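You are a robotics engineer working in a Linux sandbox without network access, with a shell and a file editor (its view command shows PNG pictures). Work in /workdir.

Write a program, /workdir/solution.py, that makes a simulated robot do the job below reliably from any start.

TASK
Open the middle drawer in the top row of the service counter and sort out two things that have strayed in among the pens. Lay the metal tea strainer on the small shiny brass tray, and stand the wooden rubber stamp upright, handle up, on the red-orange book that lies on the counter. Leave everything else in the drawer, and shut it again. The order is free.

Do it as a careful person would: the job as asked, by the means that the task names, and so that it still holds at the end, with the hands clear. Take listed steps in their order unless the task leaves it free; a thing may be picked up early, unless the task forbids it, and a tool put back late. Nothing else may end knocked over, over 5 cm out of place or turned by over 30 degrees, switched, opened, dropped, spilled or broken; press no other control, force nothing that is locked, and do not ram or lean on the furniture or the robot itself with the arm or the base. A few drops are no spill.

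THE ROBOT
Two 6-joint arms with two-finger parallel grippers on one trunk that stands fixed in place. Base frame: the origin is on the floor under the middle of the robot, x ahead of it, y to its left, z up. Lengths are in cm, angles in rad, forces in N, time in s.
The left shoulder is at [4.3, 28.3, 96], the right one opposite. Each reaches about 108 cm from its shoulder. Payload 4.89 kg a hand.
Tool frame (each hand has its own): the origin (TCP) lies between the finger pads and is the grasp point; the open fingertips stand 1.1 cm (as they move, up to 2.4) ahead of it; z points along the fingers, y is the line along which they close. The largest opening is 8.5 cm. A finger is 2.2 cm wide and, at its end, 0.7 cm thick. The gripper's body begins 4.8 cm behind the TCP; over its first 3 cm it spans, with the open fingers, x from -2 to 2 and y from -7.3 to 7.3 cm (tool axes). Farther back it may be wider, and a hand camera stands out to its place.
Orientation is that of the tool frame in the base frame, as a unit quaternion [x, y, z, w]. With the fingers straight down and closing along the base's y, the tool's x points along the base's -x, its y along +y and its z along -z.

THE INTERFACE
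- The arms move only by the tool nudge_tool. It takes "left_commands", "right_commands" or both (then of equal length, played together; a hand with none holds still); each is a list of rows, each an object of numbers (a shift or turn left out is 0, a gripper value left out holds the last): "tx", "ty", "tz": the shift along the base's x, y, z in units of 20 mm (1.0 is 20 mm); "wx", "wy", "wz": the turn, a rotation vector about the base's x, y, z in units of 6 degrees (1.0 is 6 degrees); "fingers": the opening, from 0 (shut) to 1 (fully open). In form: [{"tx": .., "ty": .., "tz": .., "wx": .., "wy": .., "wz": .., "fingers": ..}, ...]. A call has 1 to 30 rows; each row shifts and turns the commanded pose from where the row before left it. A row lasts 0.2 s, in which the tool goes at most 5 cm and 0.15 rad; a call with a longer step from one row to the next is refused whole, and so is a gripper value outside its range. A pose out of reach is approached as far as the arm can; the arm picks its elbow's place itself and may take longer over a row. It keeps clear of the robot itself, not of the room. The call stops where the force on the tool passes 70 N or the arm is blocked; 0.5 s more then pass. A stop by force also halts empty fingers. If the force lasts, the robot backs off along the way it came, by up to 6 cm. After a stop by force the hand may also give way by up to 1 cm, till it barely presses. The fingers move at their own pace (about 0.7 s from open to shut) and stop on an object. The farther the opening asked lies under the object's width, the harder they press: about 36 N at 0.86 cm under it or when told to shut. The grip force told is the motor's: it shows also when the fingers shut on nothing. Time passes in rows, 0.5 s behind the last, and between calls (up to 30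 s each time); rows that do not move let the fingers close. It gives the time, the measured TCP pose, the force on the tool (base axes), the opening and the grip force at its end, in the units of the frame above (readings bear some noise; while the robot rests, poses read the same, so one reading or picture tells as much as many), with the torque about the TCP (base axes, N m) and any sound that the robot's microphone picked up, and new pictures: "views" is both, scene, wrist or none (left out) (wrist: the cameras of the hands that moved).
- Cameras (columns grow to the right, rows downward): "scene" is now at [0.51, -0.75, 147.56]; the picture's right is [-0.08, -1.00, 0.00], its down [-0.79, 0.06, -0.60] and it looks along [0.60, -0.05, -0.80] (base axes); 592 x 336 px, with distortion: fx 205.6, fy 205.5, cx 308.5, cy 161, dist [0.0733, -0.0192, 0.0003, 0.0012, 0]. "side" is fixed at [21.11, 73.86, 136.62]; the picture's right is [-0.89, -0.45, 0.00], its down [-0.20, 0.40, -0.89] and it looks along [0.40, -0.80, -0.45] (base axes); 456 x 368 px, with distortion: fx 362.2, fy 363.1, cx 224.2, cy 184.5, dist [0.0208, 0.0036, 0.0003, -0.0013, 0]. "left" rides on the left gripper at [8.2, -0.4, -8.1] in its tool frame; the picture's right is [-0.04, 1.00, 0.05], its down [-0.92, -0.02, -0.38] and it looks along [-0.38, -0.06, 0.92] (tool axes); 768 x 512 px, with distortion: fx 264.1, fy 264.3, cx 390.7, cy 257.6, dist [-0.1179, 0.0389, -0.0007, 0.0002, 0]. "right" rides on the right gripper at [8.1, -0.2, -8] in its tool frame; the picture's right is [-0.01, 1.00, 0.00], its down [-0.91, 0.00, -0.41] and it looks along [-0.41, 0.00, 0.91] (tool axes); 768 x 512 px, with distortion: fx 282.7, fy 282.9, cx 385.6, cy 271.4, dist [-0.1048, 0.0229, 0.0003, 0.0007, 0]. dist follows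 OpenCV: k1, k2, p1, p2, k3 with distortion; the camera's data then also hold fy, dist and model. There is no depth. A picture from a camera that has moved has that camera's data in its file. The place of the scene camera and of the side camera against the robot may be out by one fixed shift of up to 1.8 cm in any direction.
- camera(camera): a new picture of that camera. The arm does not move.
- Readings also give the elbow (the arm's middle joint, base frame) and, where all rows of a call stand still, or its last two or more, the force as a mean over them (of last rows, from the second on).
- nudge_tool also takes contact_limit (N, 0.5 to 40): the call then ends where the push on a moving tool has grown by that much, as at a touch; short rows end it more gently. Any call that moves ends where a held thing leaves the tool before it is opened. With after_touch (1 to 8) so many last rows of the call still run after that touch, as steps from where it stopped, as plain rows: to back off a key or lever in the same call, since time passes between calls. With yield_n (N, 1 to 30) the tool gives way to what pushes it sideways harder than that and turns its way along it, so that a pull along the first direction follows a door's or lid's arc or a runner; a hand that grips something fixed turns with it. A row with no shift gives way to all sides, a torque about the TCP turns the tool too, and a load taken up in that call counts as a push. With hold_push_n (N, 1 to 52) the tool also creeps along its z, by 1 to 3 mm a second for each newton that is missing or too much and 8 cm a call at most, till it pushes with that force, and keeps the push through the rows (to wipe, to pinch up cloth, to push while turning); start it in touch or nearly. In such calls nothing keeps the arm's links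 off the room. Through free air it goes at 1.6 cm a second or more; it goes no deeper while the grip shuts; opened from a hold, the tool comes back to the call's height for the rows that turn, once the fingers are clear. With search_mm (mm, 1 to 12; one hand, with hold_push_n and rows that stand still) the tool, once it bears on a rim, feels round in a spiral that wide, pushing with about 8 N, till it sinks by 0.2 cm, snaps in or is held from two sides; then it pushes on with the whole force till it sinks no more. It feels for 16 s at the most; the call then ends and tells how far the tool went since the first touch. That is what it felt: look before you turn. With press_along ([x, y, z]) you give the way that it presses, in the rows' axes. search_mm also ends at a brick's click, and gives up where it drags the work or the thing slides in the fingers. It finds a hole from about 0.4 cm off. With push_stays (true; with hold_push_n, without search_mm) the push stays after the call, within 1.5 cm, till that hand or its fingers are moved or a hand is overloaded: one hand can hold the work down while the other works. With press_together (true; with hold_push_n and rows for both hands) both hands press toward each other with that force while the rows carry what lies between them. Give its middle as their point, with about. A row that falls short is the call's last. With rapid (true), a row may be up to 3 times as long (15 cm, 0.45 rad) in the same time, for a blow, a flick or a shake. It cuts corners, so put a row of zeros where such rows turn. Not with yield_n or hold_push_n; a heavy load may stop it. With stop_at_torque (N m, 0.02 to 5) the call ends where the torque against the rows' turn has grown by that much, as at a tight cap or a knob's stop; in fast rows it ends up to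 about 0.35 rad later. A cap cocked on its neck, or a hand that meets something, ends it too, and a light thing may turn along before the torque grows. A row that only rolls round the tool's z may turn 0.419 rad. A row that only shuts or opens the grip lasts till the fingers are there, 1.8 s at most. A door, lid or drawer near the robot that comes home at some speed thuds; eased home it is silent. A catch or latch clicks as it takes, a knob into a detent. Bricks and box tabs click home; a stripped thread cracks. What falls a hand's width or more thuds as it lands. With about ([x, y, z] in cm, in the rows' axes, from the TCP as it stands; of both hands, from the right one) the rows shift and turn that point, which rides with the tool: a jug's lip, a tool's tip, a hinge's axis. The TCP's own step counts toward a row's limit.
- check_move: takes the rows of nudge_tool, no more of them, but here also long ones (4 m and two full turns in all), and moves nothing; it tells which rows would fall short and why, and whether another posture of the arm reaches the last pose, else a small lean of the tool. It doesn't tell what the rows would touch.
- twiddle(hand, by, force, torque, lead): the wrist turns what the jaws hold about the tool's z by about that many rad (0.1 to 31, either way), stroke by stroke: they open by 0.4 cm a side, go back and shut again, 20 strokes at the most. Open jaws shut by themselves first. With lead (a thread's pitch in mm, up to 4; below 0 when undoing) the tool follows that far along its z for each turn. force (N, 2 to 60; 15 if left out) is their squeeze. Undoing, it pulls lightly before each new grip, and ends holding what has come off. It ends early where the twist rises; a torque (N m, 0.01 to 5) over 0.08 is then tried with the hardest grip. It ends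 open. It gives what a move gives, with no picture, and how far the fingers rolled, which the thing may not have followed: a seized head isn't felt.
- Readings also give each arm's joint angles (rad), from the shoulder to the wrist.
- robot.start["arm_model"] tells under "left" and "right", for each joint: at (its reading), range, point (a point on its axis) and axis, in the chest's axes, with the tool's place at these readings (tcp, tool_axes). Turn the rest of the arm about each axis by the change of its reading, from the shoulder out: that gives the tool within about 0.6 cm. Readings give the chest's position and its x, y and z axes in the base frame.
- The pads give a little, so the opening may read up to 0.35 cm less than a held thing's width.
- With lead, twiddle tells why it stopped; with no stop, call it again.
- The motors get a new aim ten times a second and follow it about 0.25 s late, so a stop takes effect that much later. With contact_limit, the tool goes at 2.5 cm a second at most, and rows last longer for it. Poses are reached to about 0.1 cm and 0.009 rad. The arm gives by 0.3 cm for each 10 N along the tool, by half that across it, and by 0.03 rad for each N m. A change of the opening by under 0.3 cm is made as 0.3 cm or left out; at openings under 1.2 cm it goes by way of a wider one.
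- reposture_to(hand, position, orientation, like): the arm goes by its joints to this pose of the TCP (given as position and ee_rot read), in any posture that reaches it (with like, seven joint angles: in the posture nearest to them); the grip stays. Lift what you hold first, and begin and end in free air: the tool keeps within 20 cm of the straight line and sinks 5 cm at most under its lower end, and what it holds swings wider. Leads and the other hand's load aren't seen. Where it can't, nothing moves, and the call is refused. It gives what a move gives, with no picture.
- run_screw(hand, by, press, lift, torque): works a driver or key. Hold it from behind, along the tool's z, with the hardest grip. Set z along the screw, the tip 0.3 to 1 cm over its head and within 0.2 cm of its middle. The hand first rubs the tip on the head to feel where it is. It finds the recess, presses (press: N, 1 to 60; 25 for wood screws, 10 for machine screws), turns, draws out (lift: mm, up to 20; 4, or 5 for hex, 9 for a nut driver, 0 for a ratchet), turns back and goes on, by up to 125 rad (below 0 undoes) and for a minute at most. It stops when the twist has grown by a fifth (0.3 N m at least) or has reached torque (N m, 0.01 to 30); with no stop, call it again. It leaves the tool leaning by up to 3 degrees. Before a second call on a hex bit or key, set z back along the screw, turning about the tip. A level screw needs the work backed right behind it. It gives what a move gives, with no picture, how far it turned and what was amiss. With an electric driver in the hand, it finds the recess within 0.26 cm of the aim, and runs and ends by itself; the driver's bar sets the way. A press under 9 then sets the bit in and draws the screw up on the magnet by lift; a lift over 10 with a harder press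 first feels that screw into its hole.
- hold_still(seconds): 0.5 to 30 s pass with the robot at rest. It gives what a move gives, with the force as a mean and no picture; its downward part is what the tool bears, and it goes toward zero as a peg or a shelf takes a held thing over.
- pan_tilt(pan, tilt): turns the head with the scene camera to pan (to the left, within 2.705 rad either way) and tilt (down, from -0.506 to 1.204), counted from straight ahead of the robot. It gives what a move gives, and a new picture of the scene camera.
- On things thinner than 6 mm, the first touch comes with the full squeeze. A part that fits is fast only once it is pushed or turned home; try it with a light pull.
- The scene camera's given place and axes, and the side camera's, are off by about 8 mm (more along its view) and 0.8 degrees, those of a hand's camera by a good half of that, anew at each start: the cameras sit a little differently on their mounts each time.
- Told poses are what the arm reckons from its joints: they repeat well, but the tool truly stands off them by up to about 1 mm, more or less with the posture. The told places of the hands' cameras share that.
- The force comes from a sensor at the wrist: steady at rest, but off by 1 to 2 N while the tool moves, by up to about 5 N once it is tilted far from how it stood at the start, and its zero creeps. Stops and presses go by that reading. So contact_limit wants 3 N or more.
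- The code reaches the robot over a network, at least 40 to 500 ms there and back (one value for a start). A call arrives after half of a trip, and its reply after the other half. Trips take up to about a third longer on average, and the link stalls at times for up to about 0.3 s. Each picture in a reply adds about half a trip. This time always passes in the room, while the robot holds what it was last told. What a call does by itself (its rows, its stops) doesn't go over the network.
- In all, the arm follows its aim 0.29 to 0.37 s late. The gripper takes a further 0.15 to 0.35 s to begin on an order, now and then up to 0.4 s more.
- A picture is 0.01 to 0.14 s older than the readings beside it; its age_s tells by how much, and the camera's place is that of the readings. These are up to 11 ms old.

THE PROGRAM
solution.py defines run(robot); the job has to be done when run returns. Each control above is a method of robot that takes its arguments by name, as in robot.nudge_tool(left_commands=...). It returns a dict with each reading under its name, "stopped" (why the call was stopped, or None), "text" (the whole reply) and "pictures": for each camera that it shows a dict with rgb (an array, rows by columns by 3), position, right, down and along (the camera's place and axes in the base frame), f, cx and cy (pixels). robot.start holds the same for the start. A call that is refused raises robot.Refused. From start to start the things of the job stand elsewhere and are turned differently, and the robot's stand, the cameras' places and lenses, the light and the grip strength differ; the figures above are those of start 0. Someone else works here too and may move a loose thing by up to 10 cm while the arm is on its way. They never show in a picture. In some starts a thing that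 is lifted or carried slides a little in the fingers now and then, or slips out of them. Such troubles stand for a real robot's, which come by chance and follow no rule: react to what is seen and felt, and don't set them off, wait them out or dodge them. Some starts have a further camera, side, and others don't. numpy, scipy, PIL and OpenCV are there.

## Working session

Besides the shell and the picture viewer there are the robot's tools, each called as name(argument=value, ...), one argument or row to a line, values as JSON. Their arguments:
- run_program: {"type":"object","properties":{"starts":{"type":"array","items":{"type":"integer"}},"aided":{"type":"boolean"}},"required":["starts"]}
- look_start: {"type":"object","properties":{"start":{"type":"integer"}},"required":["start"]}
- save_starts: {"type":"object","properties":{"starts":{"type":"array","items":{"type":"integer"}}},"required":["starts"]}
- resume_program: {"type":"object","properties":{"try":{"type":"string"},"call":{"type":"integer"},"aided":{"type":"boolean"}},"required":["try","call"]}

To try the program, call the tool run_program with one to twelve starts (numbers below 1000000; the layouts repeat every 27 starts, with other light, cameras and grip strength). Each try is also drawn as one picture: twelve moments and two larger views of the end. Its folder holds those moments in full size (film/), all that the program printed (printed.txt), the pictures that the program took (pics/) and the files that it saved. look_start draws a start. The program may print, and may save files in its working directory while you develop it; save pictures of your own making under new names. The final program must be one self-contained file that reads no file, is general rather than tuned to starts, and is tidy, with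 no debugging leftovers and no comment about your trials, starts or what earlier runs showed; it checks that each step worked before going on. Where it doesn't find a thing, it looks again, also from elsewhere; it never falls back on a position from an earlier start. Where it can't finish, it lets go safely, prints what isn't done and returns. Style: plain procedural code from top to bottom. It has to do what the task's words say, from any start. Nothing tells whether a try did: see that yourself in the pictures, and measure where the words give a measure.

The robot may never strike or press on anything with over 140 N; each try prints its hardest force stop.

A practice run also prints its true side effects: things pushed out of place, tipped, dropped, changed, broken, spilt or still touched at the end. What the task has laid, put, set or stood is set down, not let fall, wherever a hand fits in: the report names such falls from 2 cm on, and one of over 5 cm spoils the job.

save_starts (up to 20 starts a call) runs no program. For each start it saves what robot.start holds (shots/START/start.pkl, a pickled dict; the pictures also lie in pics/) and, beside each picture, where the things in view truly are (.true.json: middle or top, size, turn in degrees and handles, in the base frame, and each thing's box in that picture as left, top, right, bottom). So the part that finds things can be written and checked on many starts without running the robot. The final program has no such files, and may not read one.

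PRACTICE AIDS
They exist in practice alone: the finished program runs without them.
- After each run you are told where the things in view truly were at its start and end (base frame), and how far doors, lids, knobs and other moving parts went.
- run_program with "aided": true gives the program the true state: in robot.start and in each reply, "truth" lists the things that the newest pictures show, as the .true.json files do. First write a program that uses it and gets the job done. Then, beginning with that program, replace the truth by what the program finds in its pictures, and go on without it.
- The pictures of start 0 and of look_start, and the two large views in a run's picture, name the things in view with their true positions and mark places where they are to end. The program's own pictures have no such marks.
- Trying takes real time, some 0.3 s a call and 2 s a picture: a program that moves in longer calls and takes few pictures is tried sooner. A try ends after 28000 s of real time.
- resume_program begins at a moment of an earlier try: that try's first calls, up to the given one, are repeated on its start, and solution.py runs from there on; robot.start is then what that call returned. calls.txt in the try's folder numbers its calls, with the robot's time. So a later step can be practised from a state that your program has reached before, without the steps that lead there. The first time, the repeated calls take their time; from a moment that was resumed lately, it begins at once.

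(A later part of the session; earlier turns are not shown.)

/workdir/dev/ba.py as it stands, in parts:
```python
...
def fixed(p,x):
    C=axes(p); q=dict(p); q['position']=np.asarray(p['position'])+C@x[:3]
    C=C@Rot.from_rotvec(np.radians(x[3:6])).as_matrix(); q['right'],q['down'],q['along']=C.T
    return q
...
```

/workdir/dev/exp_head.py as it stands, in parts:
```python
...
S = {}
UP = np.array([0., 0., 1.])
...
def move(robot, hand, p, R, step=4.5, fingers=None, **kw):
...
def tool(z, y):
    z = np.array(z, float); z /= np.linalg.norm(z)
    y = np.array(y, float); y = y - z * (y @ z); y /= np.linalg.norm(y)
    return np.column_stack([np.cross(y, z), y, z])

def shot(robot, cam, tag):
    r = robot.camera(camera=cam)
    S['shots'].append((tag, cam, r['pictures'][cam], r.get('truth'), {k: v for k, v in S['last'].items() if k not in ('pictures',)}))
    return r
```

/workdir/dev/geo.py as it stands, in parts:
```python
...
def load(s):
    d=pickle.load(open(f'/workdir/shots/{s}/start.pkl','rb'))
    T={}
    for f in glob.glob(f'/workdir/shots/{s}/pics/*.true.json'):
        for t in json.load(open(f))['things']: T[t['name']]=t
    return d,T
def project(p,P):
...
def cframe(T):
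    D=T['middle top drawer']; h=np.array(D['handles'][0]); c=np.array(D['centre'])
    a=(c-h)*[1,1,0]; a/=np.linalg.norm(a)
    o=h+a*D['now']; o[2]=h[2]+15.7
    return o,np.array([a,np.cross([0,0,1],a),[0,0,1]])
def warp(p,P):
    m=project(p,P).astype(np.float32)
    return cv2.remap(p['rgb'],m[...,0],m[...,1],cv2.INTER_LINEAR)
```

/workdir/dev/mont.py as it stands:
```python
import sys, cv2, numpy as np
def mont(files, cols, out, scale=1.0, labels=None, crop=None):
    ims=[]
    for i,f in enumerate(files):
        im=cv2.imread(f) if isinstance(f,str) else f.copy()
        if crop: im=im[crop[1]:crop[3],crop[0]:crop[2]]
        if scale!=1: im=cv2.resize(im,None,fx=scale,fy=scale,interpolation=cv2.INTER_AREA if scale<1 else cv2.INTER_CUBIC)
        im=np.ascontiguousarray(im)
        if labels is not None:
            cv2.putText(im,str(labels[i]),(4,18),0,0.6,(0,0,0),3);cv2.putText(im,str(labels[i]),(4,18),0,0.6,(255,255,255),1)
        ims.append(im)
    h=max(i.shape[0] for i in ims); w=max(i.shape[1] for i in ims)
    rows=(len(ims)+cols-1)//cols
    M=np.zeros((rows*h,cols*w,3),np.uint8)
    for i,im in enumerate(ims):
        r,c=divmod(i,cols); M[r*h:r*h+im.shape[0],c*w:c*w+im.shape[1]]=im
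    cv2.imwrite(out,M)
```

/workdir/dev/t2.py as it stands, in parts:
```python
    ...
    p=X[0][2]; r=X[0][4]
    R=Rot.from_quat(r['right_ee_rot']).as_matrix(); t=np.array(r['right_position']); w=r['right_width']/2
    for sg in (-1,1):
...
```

View /workdir/dev/m0.png

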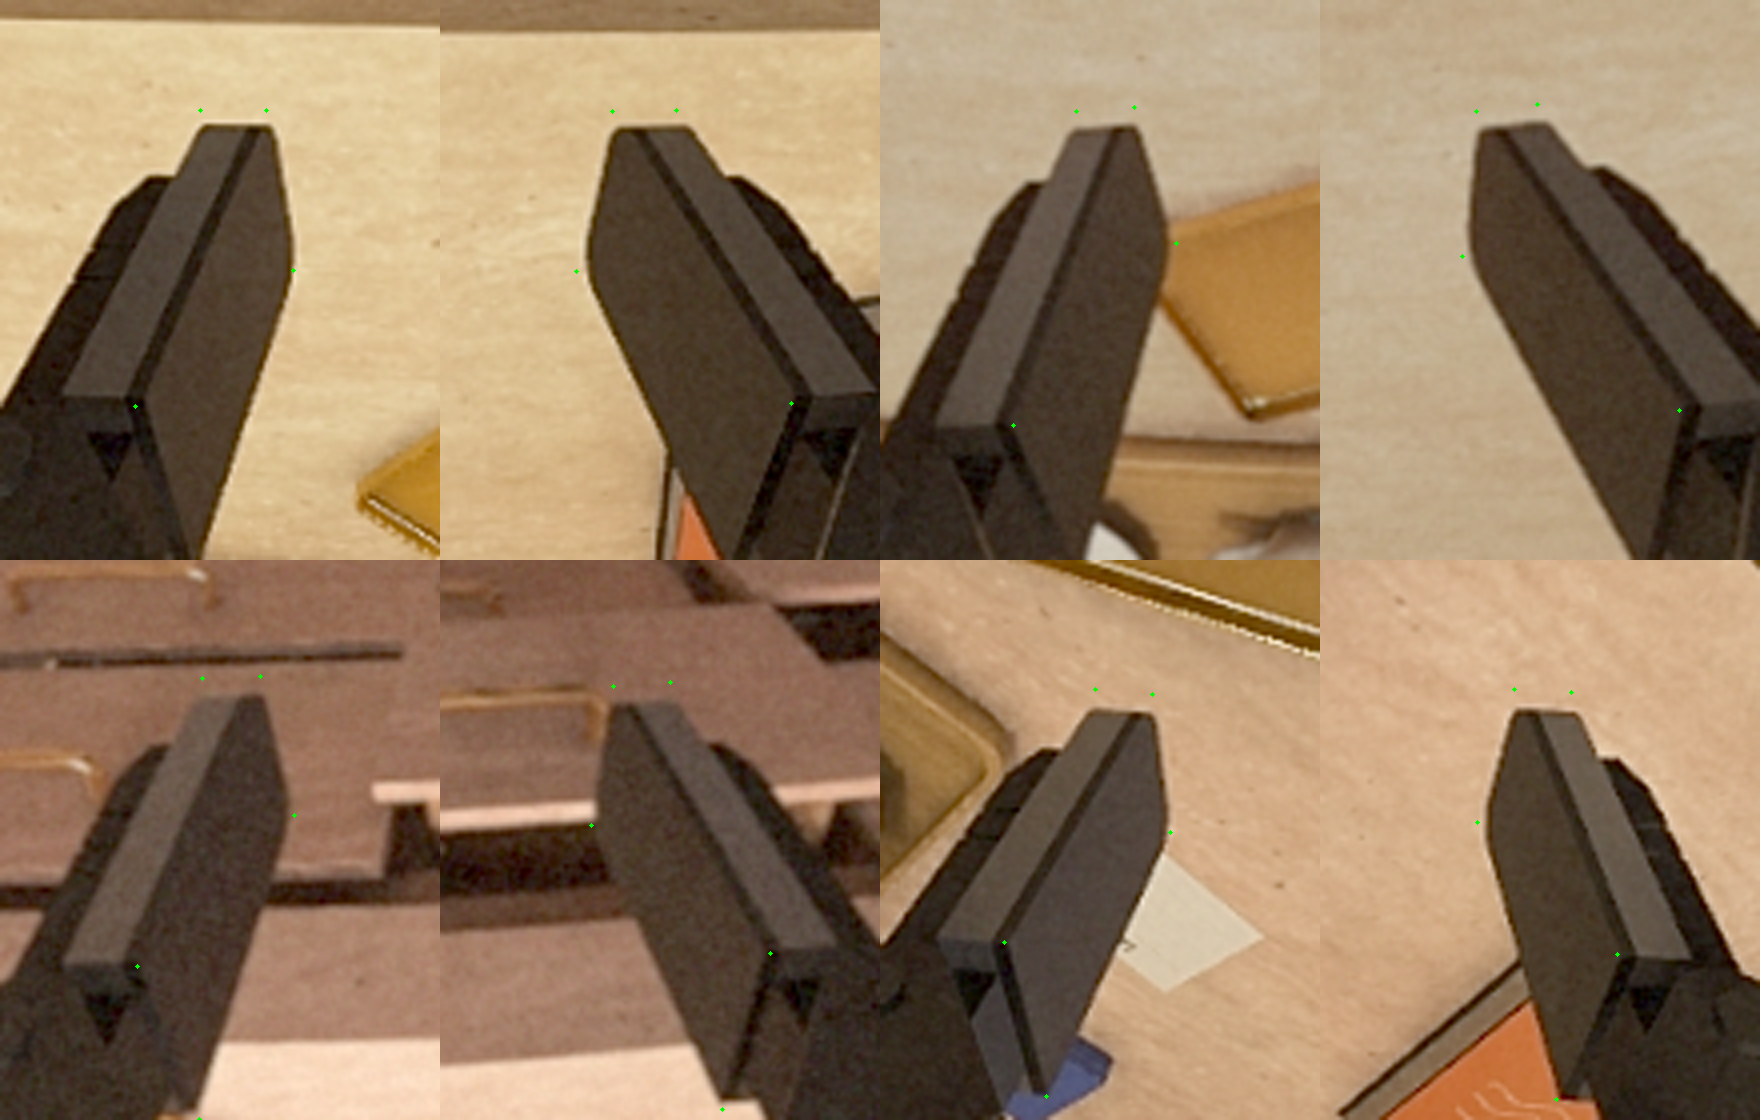

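```bash
cd /workdir; python3 - <<'E'
head=open('dev/exp_head.py').read()
open('solution.py','w').write(head+'''
def lean(a, deg):
    t = np.radians(deg)
    return np.array(a) * np.sin(t) - UP * np.cos(t)

def tr(r, name):
    for t in r['truth']:
        if t['name'] == name:
            print('   TRUTH', t)

def grip(robot, hand, f):
    r = S['last'] = robot.nudge_tool(**{hand + '_commands': [{'fingers': f}]})
    print('grip', f, r[hand + '_width'], r[hand + '_finger_force'], r[hand + '_force'])

def run(robot):
    S['last'] = robot.start
    S['shots'] = []
    hand = 'right'
    X = np.array([1., 0, 0]); Y = np.array([0, 1., 0])
    Rl = tool(lean([0.6, -0.8, 0], 62), [0.8, 0.6, 0])
    R = tool(-UP, Y)
    move(robot, hand, [50, -7, 90], R)
    move(robot, 'left', [47, 14, 104], Rl)
    u = np.array([np.cos(np.radians(-6)), np.sin(np.radians(-6)), 0])
    R = tool(-UP, np.cross(UP, u))
    g = np.array([49.4, -6.8, 58]) + u * 2.0 + UP * 3.4
    move(robot, hand, g + UP * 8, R, fingers=0.5)
    shot(robot, hand, 'pre')
    move(robot, hand, g, R, step=1, contact_limit=6)
    shot(robot, hand, 'at')
    grip(robot, hand, 0)
    tr(shot(robot, hand, 'held'), 'tea strainer')
    move(robot, hand, g + UP * 30, R)
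    tr(shot(robot, hand, 'held'), 'tea strainer')
    print(robot.hold_still(seconds=1)['text'])
    Z = Rot.from_euler('z', 37, degrees=True).as_matrix()
    move(robot, hand, [50, 8, 104], Z @ tool(-UP, Y))
    tr(shot(robot, 'left', 'side'), 'tea strainer')
    move(robot, hand, [58, -4, 92], Z @ tool(-UP, Y))
    tr(shot(robot, 'left', 'side'), 'tea strainer')
    move(robot, hand, g + UP * 25, R)
    move(robot, hand, g + UP * 2, R)
    move(robot, hand, g - UP * 1, R, step=0.3, contact_limit=3)
    tr(shot(robot, hand, 'down'), 'tea strainer')
    grip(robot, hand, 1)
    move(robot, hand, g + UP * 8, R)
    tr(shot(robot, hand, 'rel'), 'tea strainer')
    g = np.array([49.4, -6.8, 58]) - u * 4.2 + UP * 3.2
    move(robot, hand, g + UP * 8, R)
    move(robot, hand, g, R, step=1, contact_limit=6)
    grip(robot, hand, 0)
    move(robot, hand, g + UP * 10, R)
    tr(shot(robot, hand, 'bowl'), 'tea strainer')
    move(robot, hand, g + UP * 2, R)
    move(robot, hand, g - UP * 1, R, step=0.3, contact_limit=3)
    grip(robot, hand, 1)
    move(robot, hand, g + UP * 22, R)
    z = lean([0.94, 0.34, 0], 30)
    R = tool(z, [-0.34, 0.94, 0])
    g = np.array([68.8, 19.4, 64.3])
    move(robot, hand, g - z * 18, R, fingers=0.6)
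    move(robot, hand, g - z * 8, R)
    shot(robot, hand, 'pre')
    move(robot, hand, g, R, step=1, contact_limit=6)
    shot(robot, hand, 'at')
    grip(robot, hand, 0)
    move(robot, hand, g - z * 18, R)
    tr(shot(robot, hand, 'held'), 'rubber stamp')
    move(robot, hand, [52, 0, 90], R)
    move(robot, hand, [50, 8, 106], R)
    print(robot.hold_still(seconds=1)['text'])
    tr(shot(robot, 'left', 'side'), 'rubber stamp')
    Z = Rot.from_euler('z', 82, degrees=True).as_matrix()
    move(robot, hand, [50, 8, 106], Z @ R)
    tr(shot(robot, 'left', 'side'), 'rubber stamp')
    pickle.dump(S['shots'], open('shots.pkl', 'wb'))
    print(' ' * 2500)
''')
E
```

```text
(no output)
```

resume_program(
  try="runs/004_start0",
  call=31,
  aided=true,
)

```text
start 0: the program ran to its end; ended at 121 s after 45 calls; force stops 0; side effects: none; picture: runs/005_start0/film.png
truly, at the start (base frame, cm): middle top drawer middle [90.3, 0.8, 61.7], slid to 0.0 (shut 0.0, open 40.0); book middle [97.3, 17.7, 85.8], turned -81.0 degrees; brass tray top [97.1, -18.6, 85.0], turned -47.0 degrees
truly, at the end (base frame, cm): middle top drawer middle [50.7, 1.2, 61.7], slid to 39.62 (shut 0.0, open 40.0); rubber stamp middle [68.8, 19.4, 61.9], turned -135.0 degrees; book middle [97.3, 17.7, 85.8], turned -81.0 degrees; tea strainer middle [49.4, -6.7, 60.4], turned 175.0 degrees; brass tray top [97.1, -18.6, 85.0], turned -47.0 degrees
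truly, parts that move: middle top drawer slides from 0 (shut) to 400 (open) mm: 0 at the start, 0 to 396.3 on the way, 396.2 at the end; cover of slow sundays turns from 0 (shut) to 178 (open) degrees: -0 at the start, -0 to -0 on the way, -0 at the end; middle second drawer slides from 0 (shut) to 400 (open) mm: 0 at the start, 0 to 0 on the way, 0 at the end
```

```bash
cd /workdir; grep '^move\|^grip\|TRUTH\|mean\|right_torque' runs/005_start0/printed.txt | sed "s/'size': [^]]*], //; s/'name': //" | cut -c1-170
```

```text
move right [50 -7 90] err [0.02 0.01 0.04] 0.009 None [0.0, -0.7, -0.3] 8.52 0.1 [0.428, 0.297, 0.0, 1.883, 2.18, 1.564, 0.428] 63.6
move left [ 47  14 104] err [0.02 0.   0.02] 0.008 None [0.1, -1.7, -1.4] 8.52 0.1 [-0.089, -0.134, 0.0, 2.562, 3.201, 0.724, -0.649] 66.3
move right [51.39 -7.01 69.4 ] err [ 0.01  0.04 -0.05] 0.002 None [-0.1, -0.4, 0.2] 4.24 0.1 [0.422, 0.707, 0.0, 1.955, 2.663, 1.573, 0.529] 68.0
move right [51.39 -7.01 61.4 ] err [0.03 0.03 0.01] 0.006 None [0.2, -0.5, 1.3] 4.24 0.1 [0.421, 0.892, 0.0, 1.922, 2.817, 1.571, 0.529] 72.0
grip 0 1.8 35.6 [0.2, -0.3, 1.2]
   TRUTH {'tea strainer', 'centre': [49.4, -6.8, 60.4], 'yaw': 175.0, 'tilt': 2, 'foot_top_z': [57.9, 62.9], 'handles': [[53.4, -7.2, 59.4]]}
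move right [51.39 -7.01 91.4 ] err [-0.03  0.05  0.04] 0.006 None [0.4, -0.3, -0.6] 1.8 35.7 [0.421, 0.302, 0.0, 1.831, 2.128, 1.571, 0.52] 76.1
   TRUTH {'tea strainer', 'centre': [49.3, -6.8, 90.4], 'yaw': 175.0, 'tilt': 2, 'foot_top_z': [87.9, 93.0], 'handles': [[53.3, -7.2, 89.5]]}
left_mean force: [0.5, -1.66, -1.51]
right_mean force: [0.4, -0.24, -0.42]
right_torque: [0.03, 0.08, -0.02]
move right [ 50   8 104] err [ 0.02  0.02 -0.04] 0.006 None [-0.5, -0.5, 0.2] 1.8 35.5 [0.648, 0.405, 0.0, 1.342, 1.744, 1.573, 0.007] 79.7
   TRUTH {'tea strainer', 'centre': [48.4, 6.8, 103.0], 'yaw': -143.0, 'tilt': 3, 'foot_top_z': [100.4, 105.5], 'handles': [[51.6, 9.2, 102.0]]}
move right [58 -4 92] err [ 0.06 -0.06  0.05] 0.003 None [-0.2, -0.5, -0.4] 1.8 35.4 [0.421, 0.443, 0.0, 1.607, 2.053, 1.571, -0.227] 81.5
   TRUTH {'tea strainer', 'centre': [56.4, -5.3, 91.0], 'yaw': -142.0, 'tilt': 2, 'foot_top_z': [88.5, 93.5], 'handles': [[59.6, -2.9, 90.0]]}
move right [51.39 -7.01 86.4 ] err [-0.07  0.01  0.02] 0.005 None [0.5, -0.4, -0.1] 1.8 36.2 [0.421, 0.372, 0.0, 1.888, 2.26, 1.569, 0.52] 83.5
move right [51.39 -7.01 63.4 ] err [ 0.04  0.04 -0.11] 0.006 None [0.3, -0.9, 0.1] 1.8 35.5 [0.422, 0.846, 0.0, 1.932, 2.78, 1.574, 0.531] 85.4
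move right [51.39 -7.01 60.4 ] err [0.12 0.07 1.01] 0.004 stopped in row 9 (right hand): the force on the tool changed by as much as was asked; the commanded pose now lie
   TRUTH {'tea strainer', 'centre': [49.4, -6.7, 60.4], 'yaw': 175.0, 'tilt': 2, 'foot_top_z': [57.9, 62.9], 'handles': [[53.4, -7.1, 59.4]]}
grip 1 8.52 0.0 [-0.1, -0.9, 0.3]
move right [51.39 -7.01 69.4 ] err [-0.04 -0.02 -0.01] 0.008 None [0.0, -1.5, -0.6] 8.52 0.1 [0.419, 0.705, 0.0, 1.951, 2.653, 1.569, 0.518] 90.9
   TRUTH {'tea strainer', 'centre': [49.4, -6.7, 60.4], 'yaw': 175.0, 'tilt': 3, 'foot_top_z': [57.9, 62.9], 'handles': [[53.4, -7.1, 59.4]]}
move right [45.22 -6.36 69.2 ] err [ 0.01 -0.01 -0.04] 0.01 None [0.6, -0.6, -0.2] 8.52 0.1 [0.48, 0.661, 0.0, 2.087, 2.756, 1.567, 0.588] 92.3
move right [45.22 -6.36 61.2 ] err [ 0.07 -0.02  0.1 ] 0.004 None [0.0, -0.6, 0.6] 8.52 0.1 [0.482, 0.862, 0.0, 2.046, 2.908, 1.573, 0.59] 96.2
grip 0 6.4 35.9 [-1.1, -1.1, 3.5]
move right [45.22 -6.36 71.2 ] err [-0.    0.03 -0.03] 0.005 None [0.3, -1.3, -0.6] 6.4 35.7 [0.482, 0.613, 0.0, 2.082, 2.691, 1.569, 0.586] 99.7
   TRUTH {'tea strainer', 'centre': [49.3, -6.8, 70.2], 'yaw': 175.0, 'tilt': 2, 'foot_top_z': [67.7, 72.7], 'handles': [[53.3, -7.2, 69.2]]}
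move right [45.22 -6.36 63.2 ] err [-0.    0.01  0.  ] 0.003 None [-0.3, -0.9, 0.3] 6.4 35.6 [0.482, 0.813, 0.0, 2.058, 2.869, 1.571, 0.586] 101.0
move right [45.22 -6.36 60.2 ] err [0.07 0.06 1.11] 0.003 stopped in row 9 (right hand): the force on the tool changed by as much as was asked; the commanded pose now lie
grip 1 8.52 0.0 [0.2, -0.5, 0.8]
move right [45.22 -6.36 83.2 ] err [-0.12 -0.06 -0.02] 0.005 None [0.5, -1.0, 0.0] 8.52 0.1 [0.48, 0.344, 0.0, 2.046, 2.391, 1.567, 0.585] 106.8
move right [60.34 16.34 79.89] err [-4.76 -7.16  1.12] 0.226 None [-0.2, -0.9, 0.2] 5.12 0.0 [0.658, 0.675, 0.0, 1.716, 2.719, 1.705, 0.44] 108.5
move right [65.04 18.04 71.23] err [-9.46 -8.91  9.76] 0.225 None [-0.4, -1.1, 0.0] 5.12 0.2 [0.656, 0.675, 0.0, 1.717, 2.723, 1.703, 0.44] 109.4
move right [68.8 19.4 64.3] err [-13.22 -10.27  16.69] 0.225 None [-0.4, -0.9, -0.3] 5.12 0.1 [0.656, 0.675, 0.0, 1.717, 2.723, 1.703, 0.44] 110.4
grip 0 0.0 20.2 [-0.7, -0.9, 0.1]
move right [60.34 16.34 79.89] err [-4.76 -7.21  1.1 ] 0.225 None [-0.2, -1.1, -0.2] 0.0 20.1 [0.656, 0.675, 0.0, 1.717, 2.723, 1.703, 0.44] 113.4
   TRUTH {'rubber stamp', 'centre': [68.8, 19.4, 61.9], 'yaw': -135.0, 'tilt': 0, 'foot_top_z': [58.0, 65.8]}
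move right [52  0 90] err [-0.03 -0.02 -0.08] 0.011 None [0.0, -0.2, -0.3] 0.0 20.3 [0.565, 0.367, 0.0, 2.07, 2.96, 1.677, 0.19] 114.8
move right [ 50   8 106] err [-0.03  0.02  0.12] 0.005 None [-0.2, 0.0, -0.9] 0.0 20.7 [0.714, 0.23, 0.0, 1.731, 2.452, 1.751, 0.321] 116.6
left_mean force: [0.29, -1.41, -1.04]
right_mean force: [0.06, -0.16, -0.84]
right_torque: [0.05, -0.04, -0.02]
   TRUTH {'rubber stamp', 'centre': [68.8, 19.4, 61.9], 'yaw': -135.0, 'tilt': 0, 'foot_top_z': [58.0, 65.8]}
move right [ 50   8 106] err [ 0.02 -0.08 -0.02] 0.004 None [0.8, -1.5, -0.3] 0.0 19.8 [0.463, 0.269, 0.0, 1.599, 2.009, 1.066, -1.283] 121.2
   TRUTH {'rubber stamp', 'centre': [68.8, 19.4, 61.9], 'yaw': -135.0, 'tilt': 0, 'foot_top_z': [58.0, 65.8]}
```

```bash
cd /workdir; python3 - <<'E'
s=open('solution.py').read()
i=s.index("    move(robot, 'left', [47, 14, 104], Rl)"); j=s.index("    z = lean([0.94")
s=s[:i]+s[j:]
s=s.replace("    move(robot, hand, [50, 8, 106], R)\n","    move(robot, hand, [55, -6, 106], R)\n    move(robot, 'left', [47, 14, 106], Rl)\n    move(robot, hand, [51, 6, 102], R)\n")
s=s.replace("    move(robot, hand, [50, 8, 106], Z @ R)\n","    move(robot, hand, [51, 6, 102], Z @ R)\n    print(S['last']['text'])\n")
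open('solution.py','w').write(s)
E
```

```text
(no output)
```

resume_program(
  try="runs/004_start0",
  call=31,
  aided=true,
)

```text
start 0: the program ran to its end; ended at 86 s after 17 calls; force stops 0; side effects: stamp is still touched; picture: runs/006_start0/film.png
truly, at the start (base frame, cm): middle top drawer middle [90.3, 0.8, 61.7], slid to 0.0 (shut 0.0, open 40.0); book middle [97.3, 17.7, 85.8], turned -81.0 degrees; brass tray top [97.1, -18.6, 85.0], turned -47.0 degrees
truly, at the end (base frame, cm): middle top drawer middle [50.7, 1.2, 61.7], slid to 39.57 (shut 0.0, open 40.0); rubber stamp middle [50.7, 7.5, 96.8], turned -53.0 degrees; book middle [97.3, 17.7, 85.8], turned -81.0 degrees; tea strainer middle [49.4, -6.8, 60.4], turned 174.0 degrees; brass tray top [97.1, -18.6, 85.0], turned -47.0 degrees; pen middle [60.9, 3.5, 58.5], turned -6.0 degrees; pen middle [59.9, -0.1, 58.5], turned -3.0 degrees
truly, parts that move: middle top drawer slides from 0 (shut) to 400 (open) mm: 0 at the start, 0 to 396.3 on the way, 395.7 at the end; cover of slow sundays turns from 0 (shut) to 178 (open) degrees: -0 at the start, -0 to -0 on the way, -0 at the end; left top drawer slides from 0 (shut) to 400 (open) mm: 43.6 at the start, 43.6 to 43.6 on the way, 43.6 at the end; middle second drawer slides from 0 (shut) to 400 (open) mm: 0 at the start, 0 to 0 on the way, 0 at the end
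```

```bash
cd /workdir; grep '^move\|^grip\|TRUTH\|mean\|reach' runs/006_start0/printed.txt | sed "s/'size': [^]]*], //; s/'name': //" | cut -c1-130; grep -m1 'stopped in' runs/005_start0/printed.txt | cut -c1-330
python3 -c "
import sys; sys.path.insert(0,'dev')
from mont import mont
from geo import *
a=pickle.load(open('runs/005_start0/shots.pkl','rb'));b=pickle.load(open('runs/006_start0/shots.pkl','rb'))
print([x[0] for x in a],[x[0] for x in b])
mont([(255*(x[2]['rgb'][...,::-1]/255.)**.7).astype('uint8') for x in (a[3],a[4],a[5],b[2],b[3],b[4])],3,'dev/m0.png',scale=1.3,crop=(164,60,604,512))
"
```

```text
move right [50 -7 90] err [0.02 0.01 0.04] 0.009 None [0.0, -0.7, -0.3] 8.52 0.1 [0.428, 0.297, 0.0, 1.883, 2.18, 1.564, 0.428] 63
move right [60.34 16.34 79.89] err [-0.01 -0.03 -0.11] 0.01 None [-0.2, -0.5, 0.0] 5.12 0.1 [0.707, 0.846, 0.0, 1.524, 2.861, 1.75
move right [65.04 18.04 71.23] err [-0.04  0.08  0.03] 0.007 None [-0.7, -0.2, 0.8] 5.12 0.0 [0.682, 1.068, 0.0, 1.344, 2.916, 1.7
move right [68.8 19.4 64.3] err [-1.44 -0.5   2.79] 0.013 stopped in row 7 (right hand): the force on the tool changed by as much 
grip 0 2.08 35.1 [-0.7, -0.5, -0.1]
move right [60.34 16.34 79.89] err [ 0.02 -0.13 -0.08] 0.004 None [0.0, -0.5, -0.4] 2.08 35.5 [0.705, 0.845, 0.0, 1.531, 2.873, 1.
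   TRUTH {'rubber stamp', 'centre': [61.8, 16.8, 74.7], 'yaw': -135.0, 'tilt': 1, 'foot_top_z': [70.8, 78.6]}
move right [52  0 90] err [-0.04  0.06  0.08] 0.002 None [0.3, 0.4, -0.5] 2.08 36.0 [0.567, 0.363, 0.0, 2.063, 2.939, 1.679, 0.192
move right [ 55  -6 106] err [ 0.03 -0.03  0.05] 0.005 None [0.3, -0.2, 0.4] 2.08 35.2 [0.428, 0.075, 0.0, 1.923, 2.517, 1.613, 0.
move left [ 47  14 106] err [-0.01 -0.01 -0.01] 0.005 None [0.2, -1.2, -1.4] 8.52 0.1 [-0.087, -0.194, 0.0, 2.532, 3.115, 0.728, -
move right [ 51   6 102] err [ 0.03  0.11 -0.01] 0.004 None [0.1, -0.6, -0.5] 2.04 36.2 [0.674, 0.253, 0.0, 1.826, 2.581, 1.731, 0
left_mean force: [0.48, -1.01, -1.37]
right_mean force: [0.1, -0.57, -0.66]
   TRUTH {'rubber stamp', 'centre': [52.5, 6.6, 96.9], 'yaw': -135.0, 'tilt': 1, 'foot_top_z': [93.0, 100.8]}
move right [ 51   6 102] err [ 0.   -0.05  0.  ] 0.002 None [0.5, -1.2, -0.8] 2.04 35.9 [0.422, 0.286, 0.0, 1.679, 2.091, 1.059, -
   TRUTH {'rubber stamp', 'centre': [50.7, 7.5, 96.8], 'yaw': -53.0, 'tilt': 0, 'foot_top_z': [92.9, 100.8]}
move right [51.39 -7.01 60.4 ] err [0.12 0.07 1.01] 0.004 stopped in row 9 (right hand): the force on the tool changed by as much as was asked; the commanded pose now lies on the row's line, as far along as the tool got [0.1, -0.5, 0.2] 1.8 35.3 [0.422, 0.892, 0.0, 1.918, 2.812, 1.574, 0.531] 87.8
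['pre', 'at', 'held', 'held', 'side', 'side', 'down', 'rel', 'bowl', 'pre', 'at', 'held', 'side', 'side'] ['pre', 'at', 'held', 'side', 'side']
```

View /workdir/dev/m0.png

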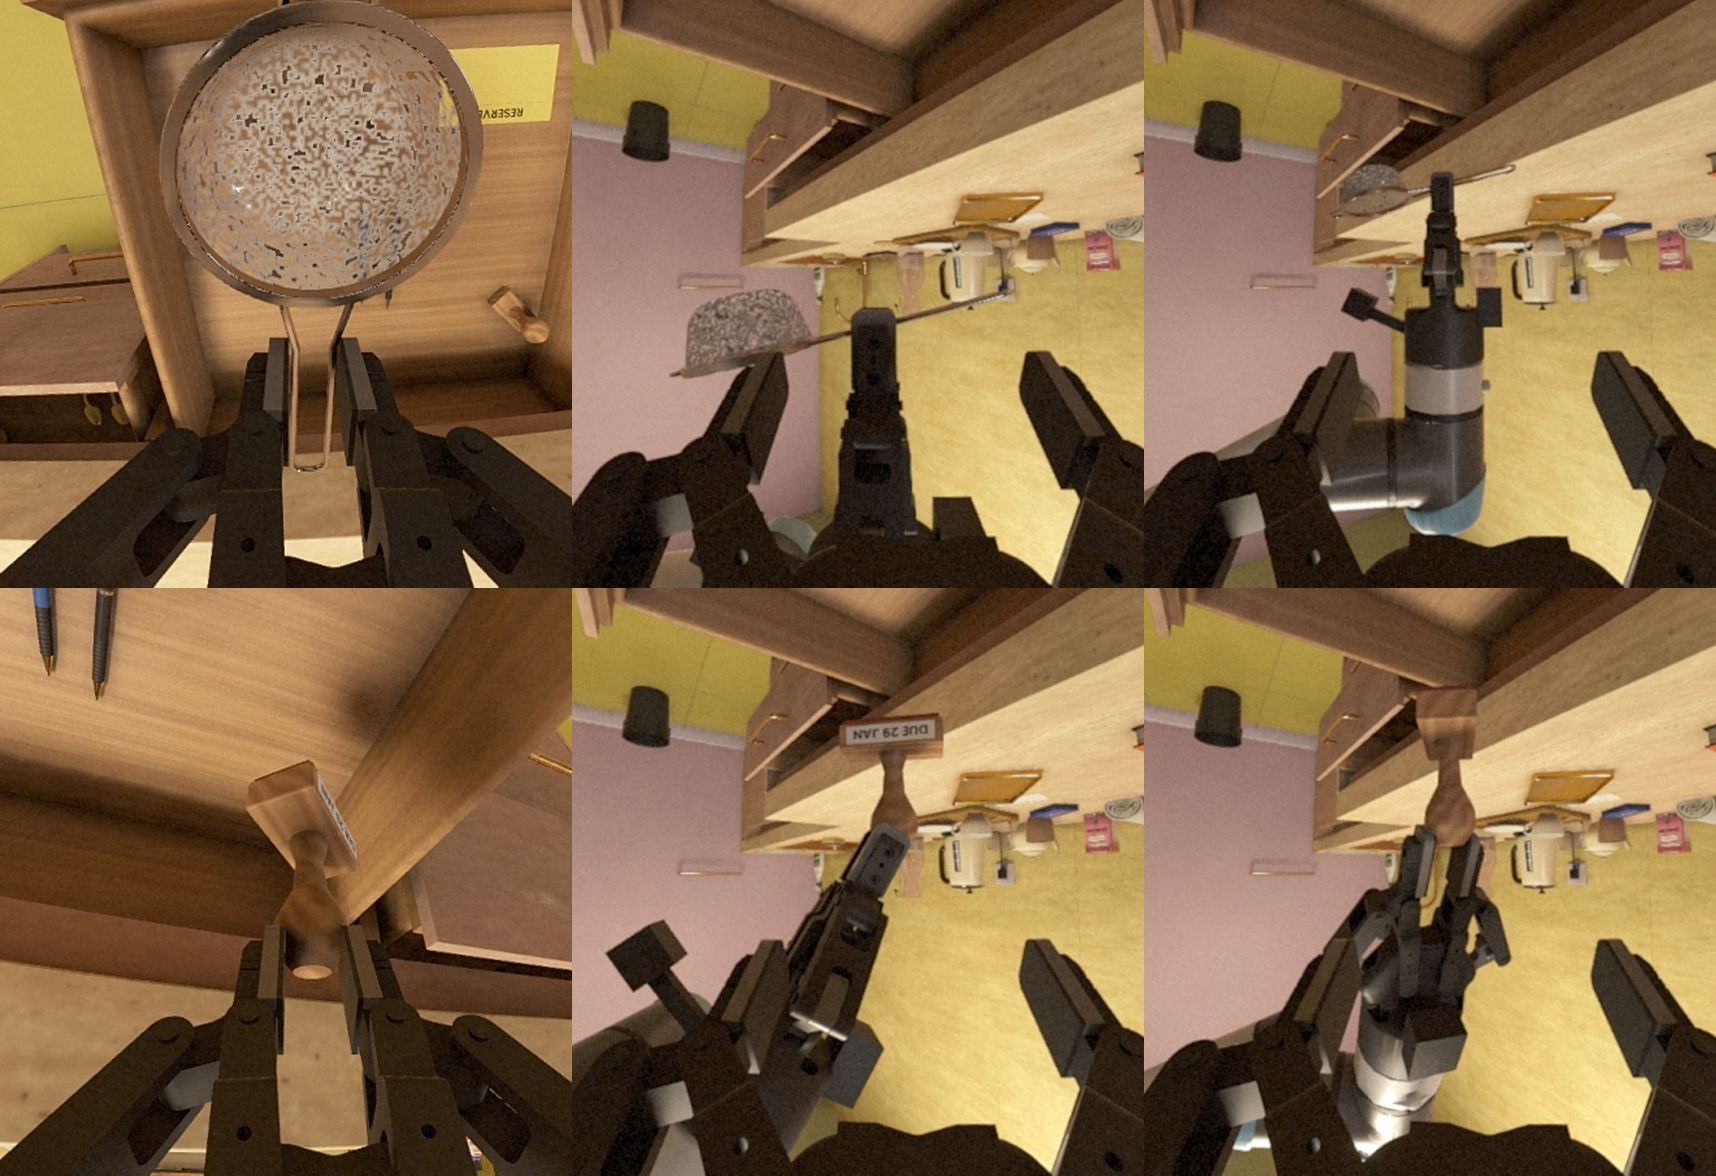

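```bash
cd /workdir; cat > dev/t3.py <<'E'
from ba import *
from mont import mont
sh=pickle.load(open(f'runs/004_start0/shots.pkl','rb'))
a=pickle.load(open('runs/005_start0/shots.pkl','rb'));b=pickle.load(open('runs/006_start0/shots.pkl','rb'))
x=np.array([-0.53,0.13,-0.42,0.29,-0.29,0.04])
def plane(p,o,u,v,U,V,s,g=1):
    A,B=np.meshgrid(np.arange(*U,1/s),np.arange(V[1],V[0],-1/s))
    im=warp(p,np.array(o)+A[...,None]*np.array(u)+B[...,None]*np.array(v))[...,::-1]
    im=(255*(im/255.)**.7).astype('uint8').copy()
    for i in np.arange(U[0],U[1],g):
        for j in np.arange(V[0],V[1],g): cv2.circle(im,(int((i-U[0])*s),int((V[1]-j)*s)),3 if i==0 and j==0 else 1,(255,255,0) if i%5 and j%5 else (0,255,0),-1)
    return im
D=lambda d:np.array([np.cos(np.radians(d)),np.sin(np.radians(d)),0])
Z=np.array([0,0,1.])
i1=plane(b[3][2],[52.5,6.6,93],D(45),Z,(-5,5),(-1,9),40)
i2=plane(b[4][2],[50.7,7.5,92.9],D(37),Z,(-4,4),(-1,9),40)
i3=plane(a[4][2],[48.4,6.8,100.55],D(-143),Z,(-11,11),(-2,8),40)
t=np.radians(14.5);u=D(175)*np.cos(t)+Z*np.sin(t)
i4=plane(fixed(a[7][2],x),[49.4,-6.7,60.5],u,D(265),(-11,11),(-5,5),40)
r=a[5][4];R=Rot.from_quat(r['right_ee_rot']).as_matrix()
i5=plane(a[5][2],r['right_position'],R[:,2],R[:,0],(-32,4),(-8,12),20)
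cv2.imwrite('dev/m0.png',np.vstack([np.hstack([i1,i2,i3]),np.hstack([i4,i5])]))
d,T=load(0); o,A=cframe(T); o=o-A[0]*39.63
P=[fixed(s[2],x) for s in sh[4:]]
def prof(p,O,u,v,w,U,V,W):
    a,b=np.meshgrid(np.arange(*U,.05),np.arange(V[1],V[0],-.05)); acc=0;n=0
    g=np.log(cv2.GaussianBlur(p['rgb'].astype('f4'),(0,0),.7)+8)
    gx=cv2.Sobel(g,-1,1,0);gy=cv2.Sobel(g,-1,0,1)
    for c in np.arange(*W):
        m=project(p,O+a[...,None]*u+b[...,None]*v+c*w).astype('f4')
        acc=acc+np.dstack([cv2.remap(k,m[...,0],m[...,1],1) for k in (gx,gy)]);n+=1
    e=np.linalg.norm(acc/n,axis=2); return e/(e+0.8)
ims=[]
for u,w,U,W in ((A[1],A[0],(19,28),(12,30,2)),(A[1],A[0],(-28,-19),(12,30,2)),(A[0],A[1],(-2,11),(-6,6,2)),(A[0],A[1],(39,51),(-8,8,2))):
    e=sum(prof(p,o,u,Z,w,U,(-29,1),W) for p in P); im=cv2.cvtColor((255*(e/e.max())**1.5).astype('uint8'),8)
    for i in range(*U):
        for j in range(-29,1): cv2.circle(im,((i-U[0])*20,(1-j)*20),1 if i%5==0 and j%5==0 else 0,(255,255,0) if i%5 and j%5 else (0,255,0),-1)
    cv2.putText(im,str(U),(5,15),0,.5,(0,255,255));im[:,0]=255
    ims.append(im)
cv2.imwrite('dev/m1.png',cv2.resize(np.hstack(ims),None,fx=1.4,fy=1.4))
E
python3 dev/t3.py
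```

```text
(no output)
```

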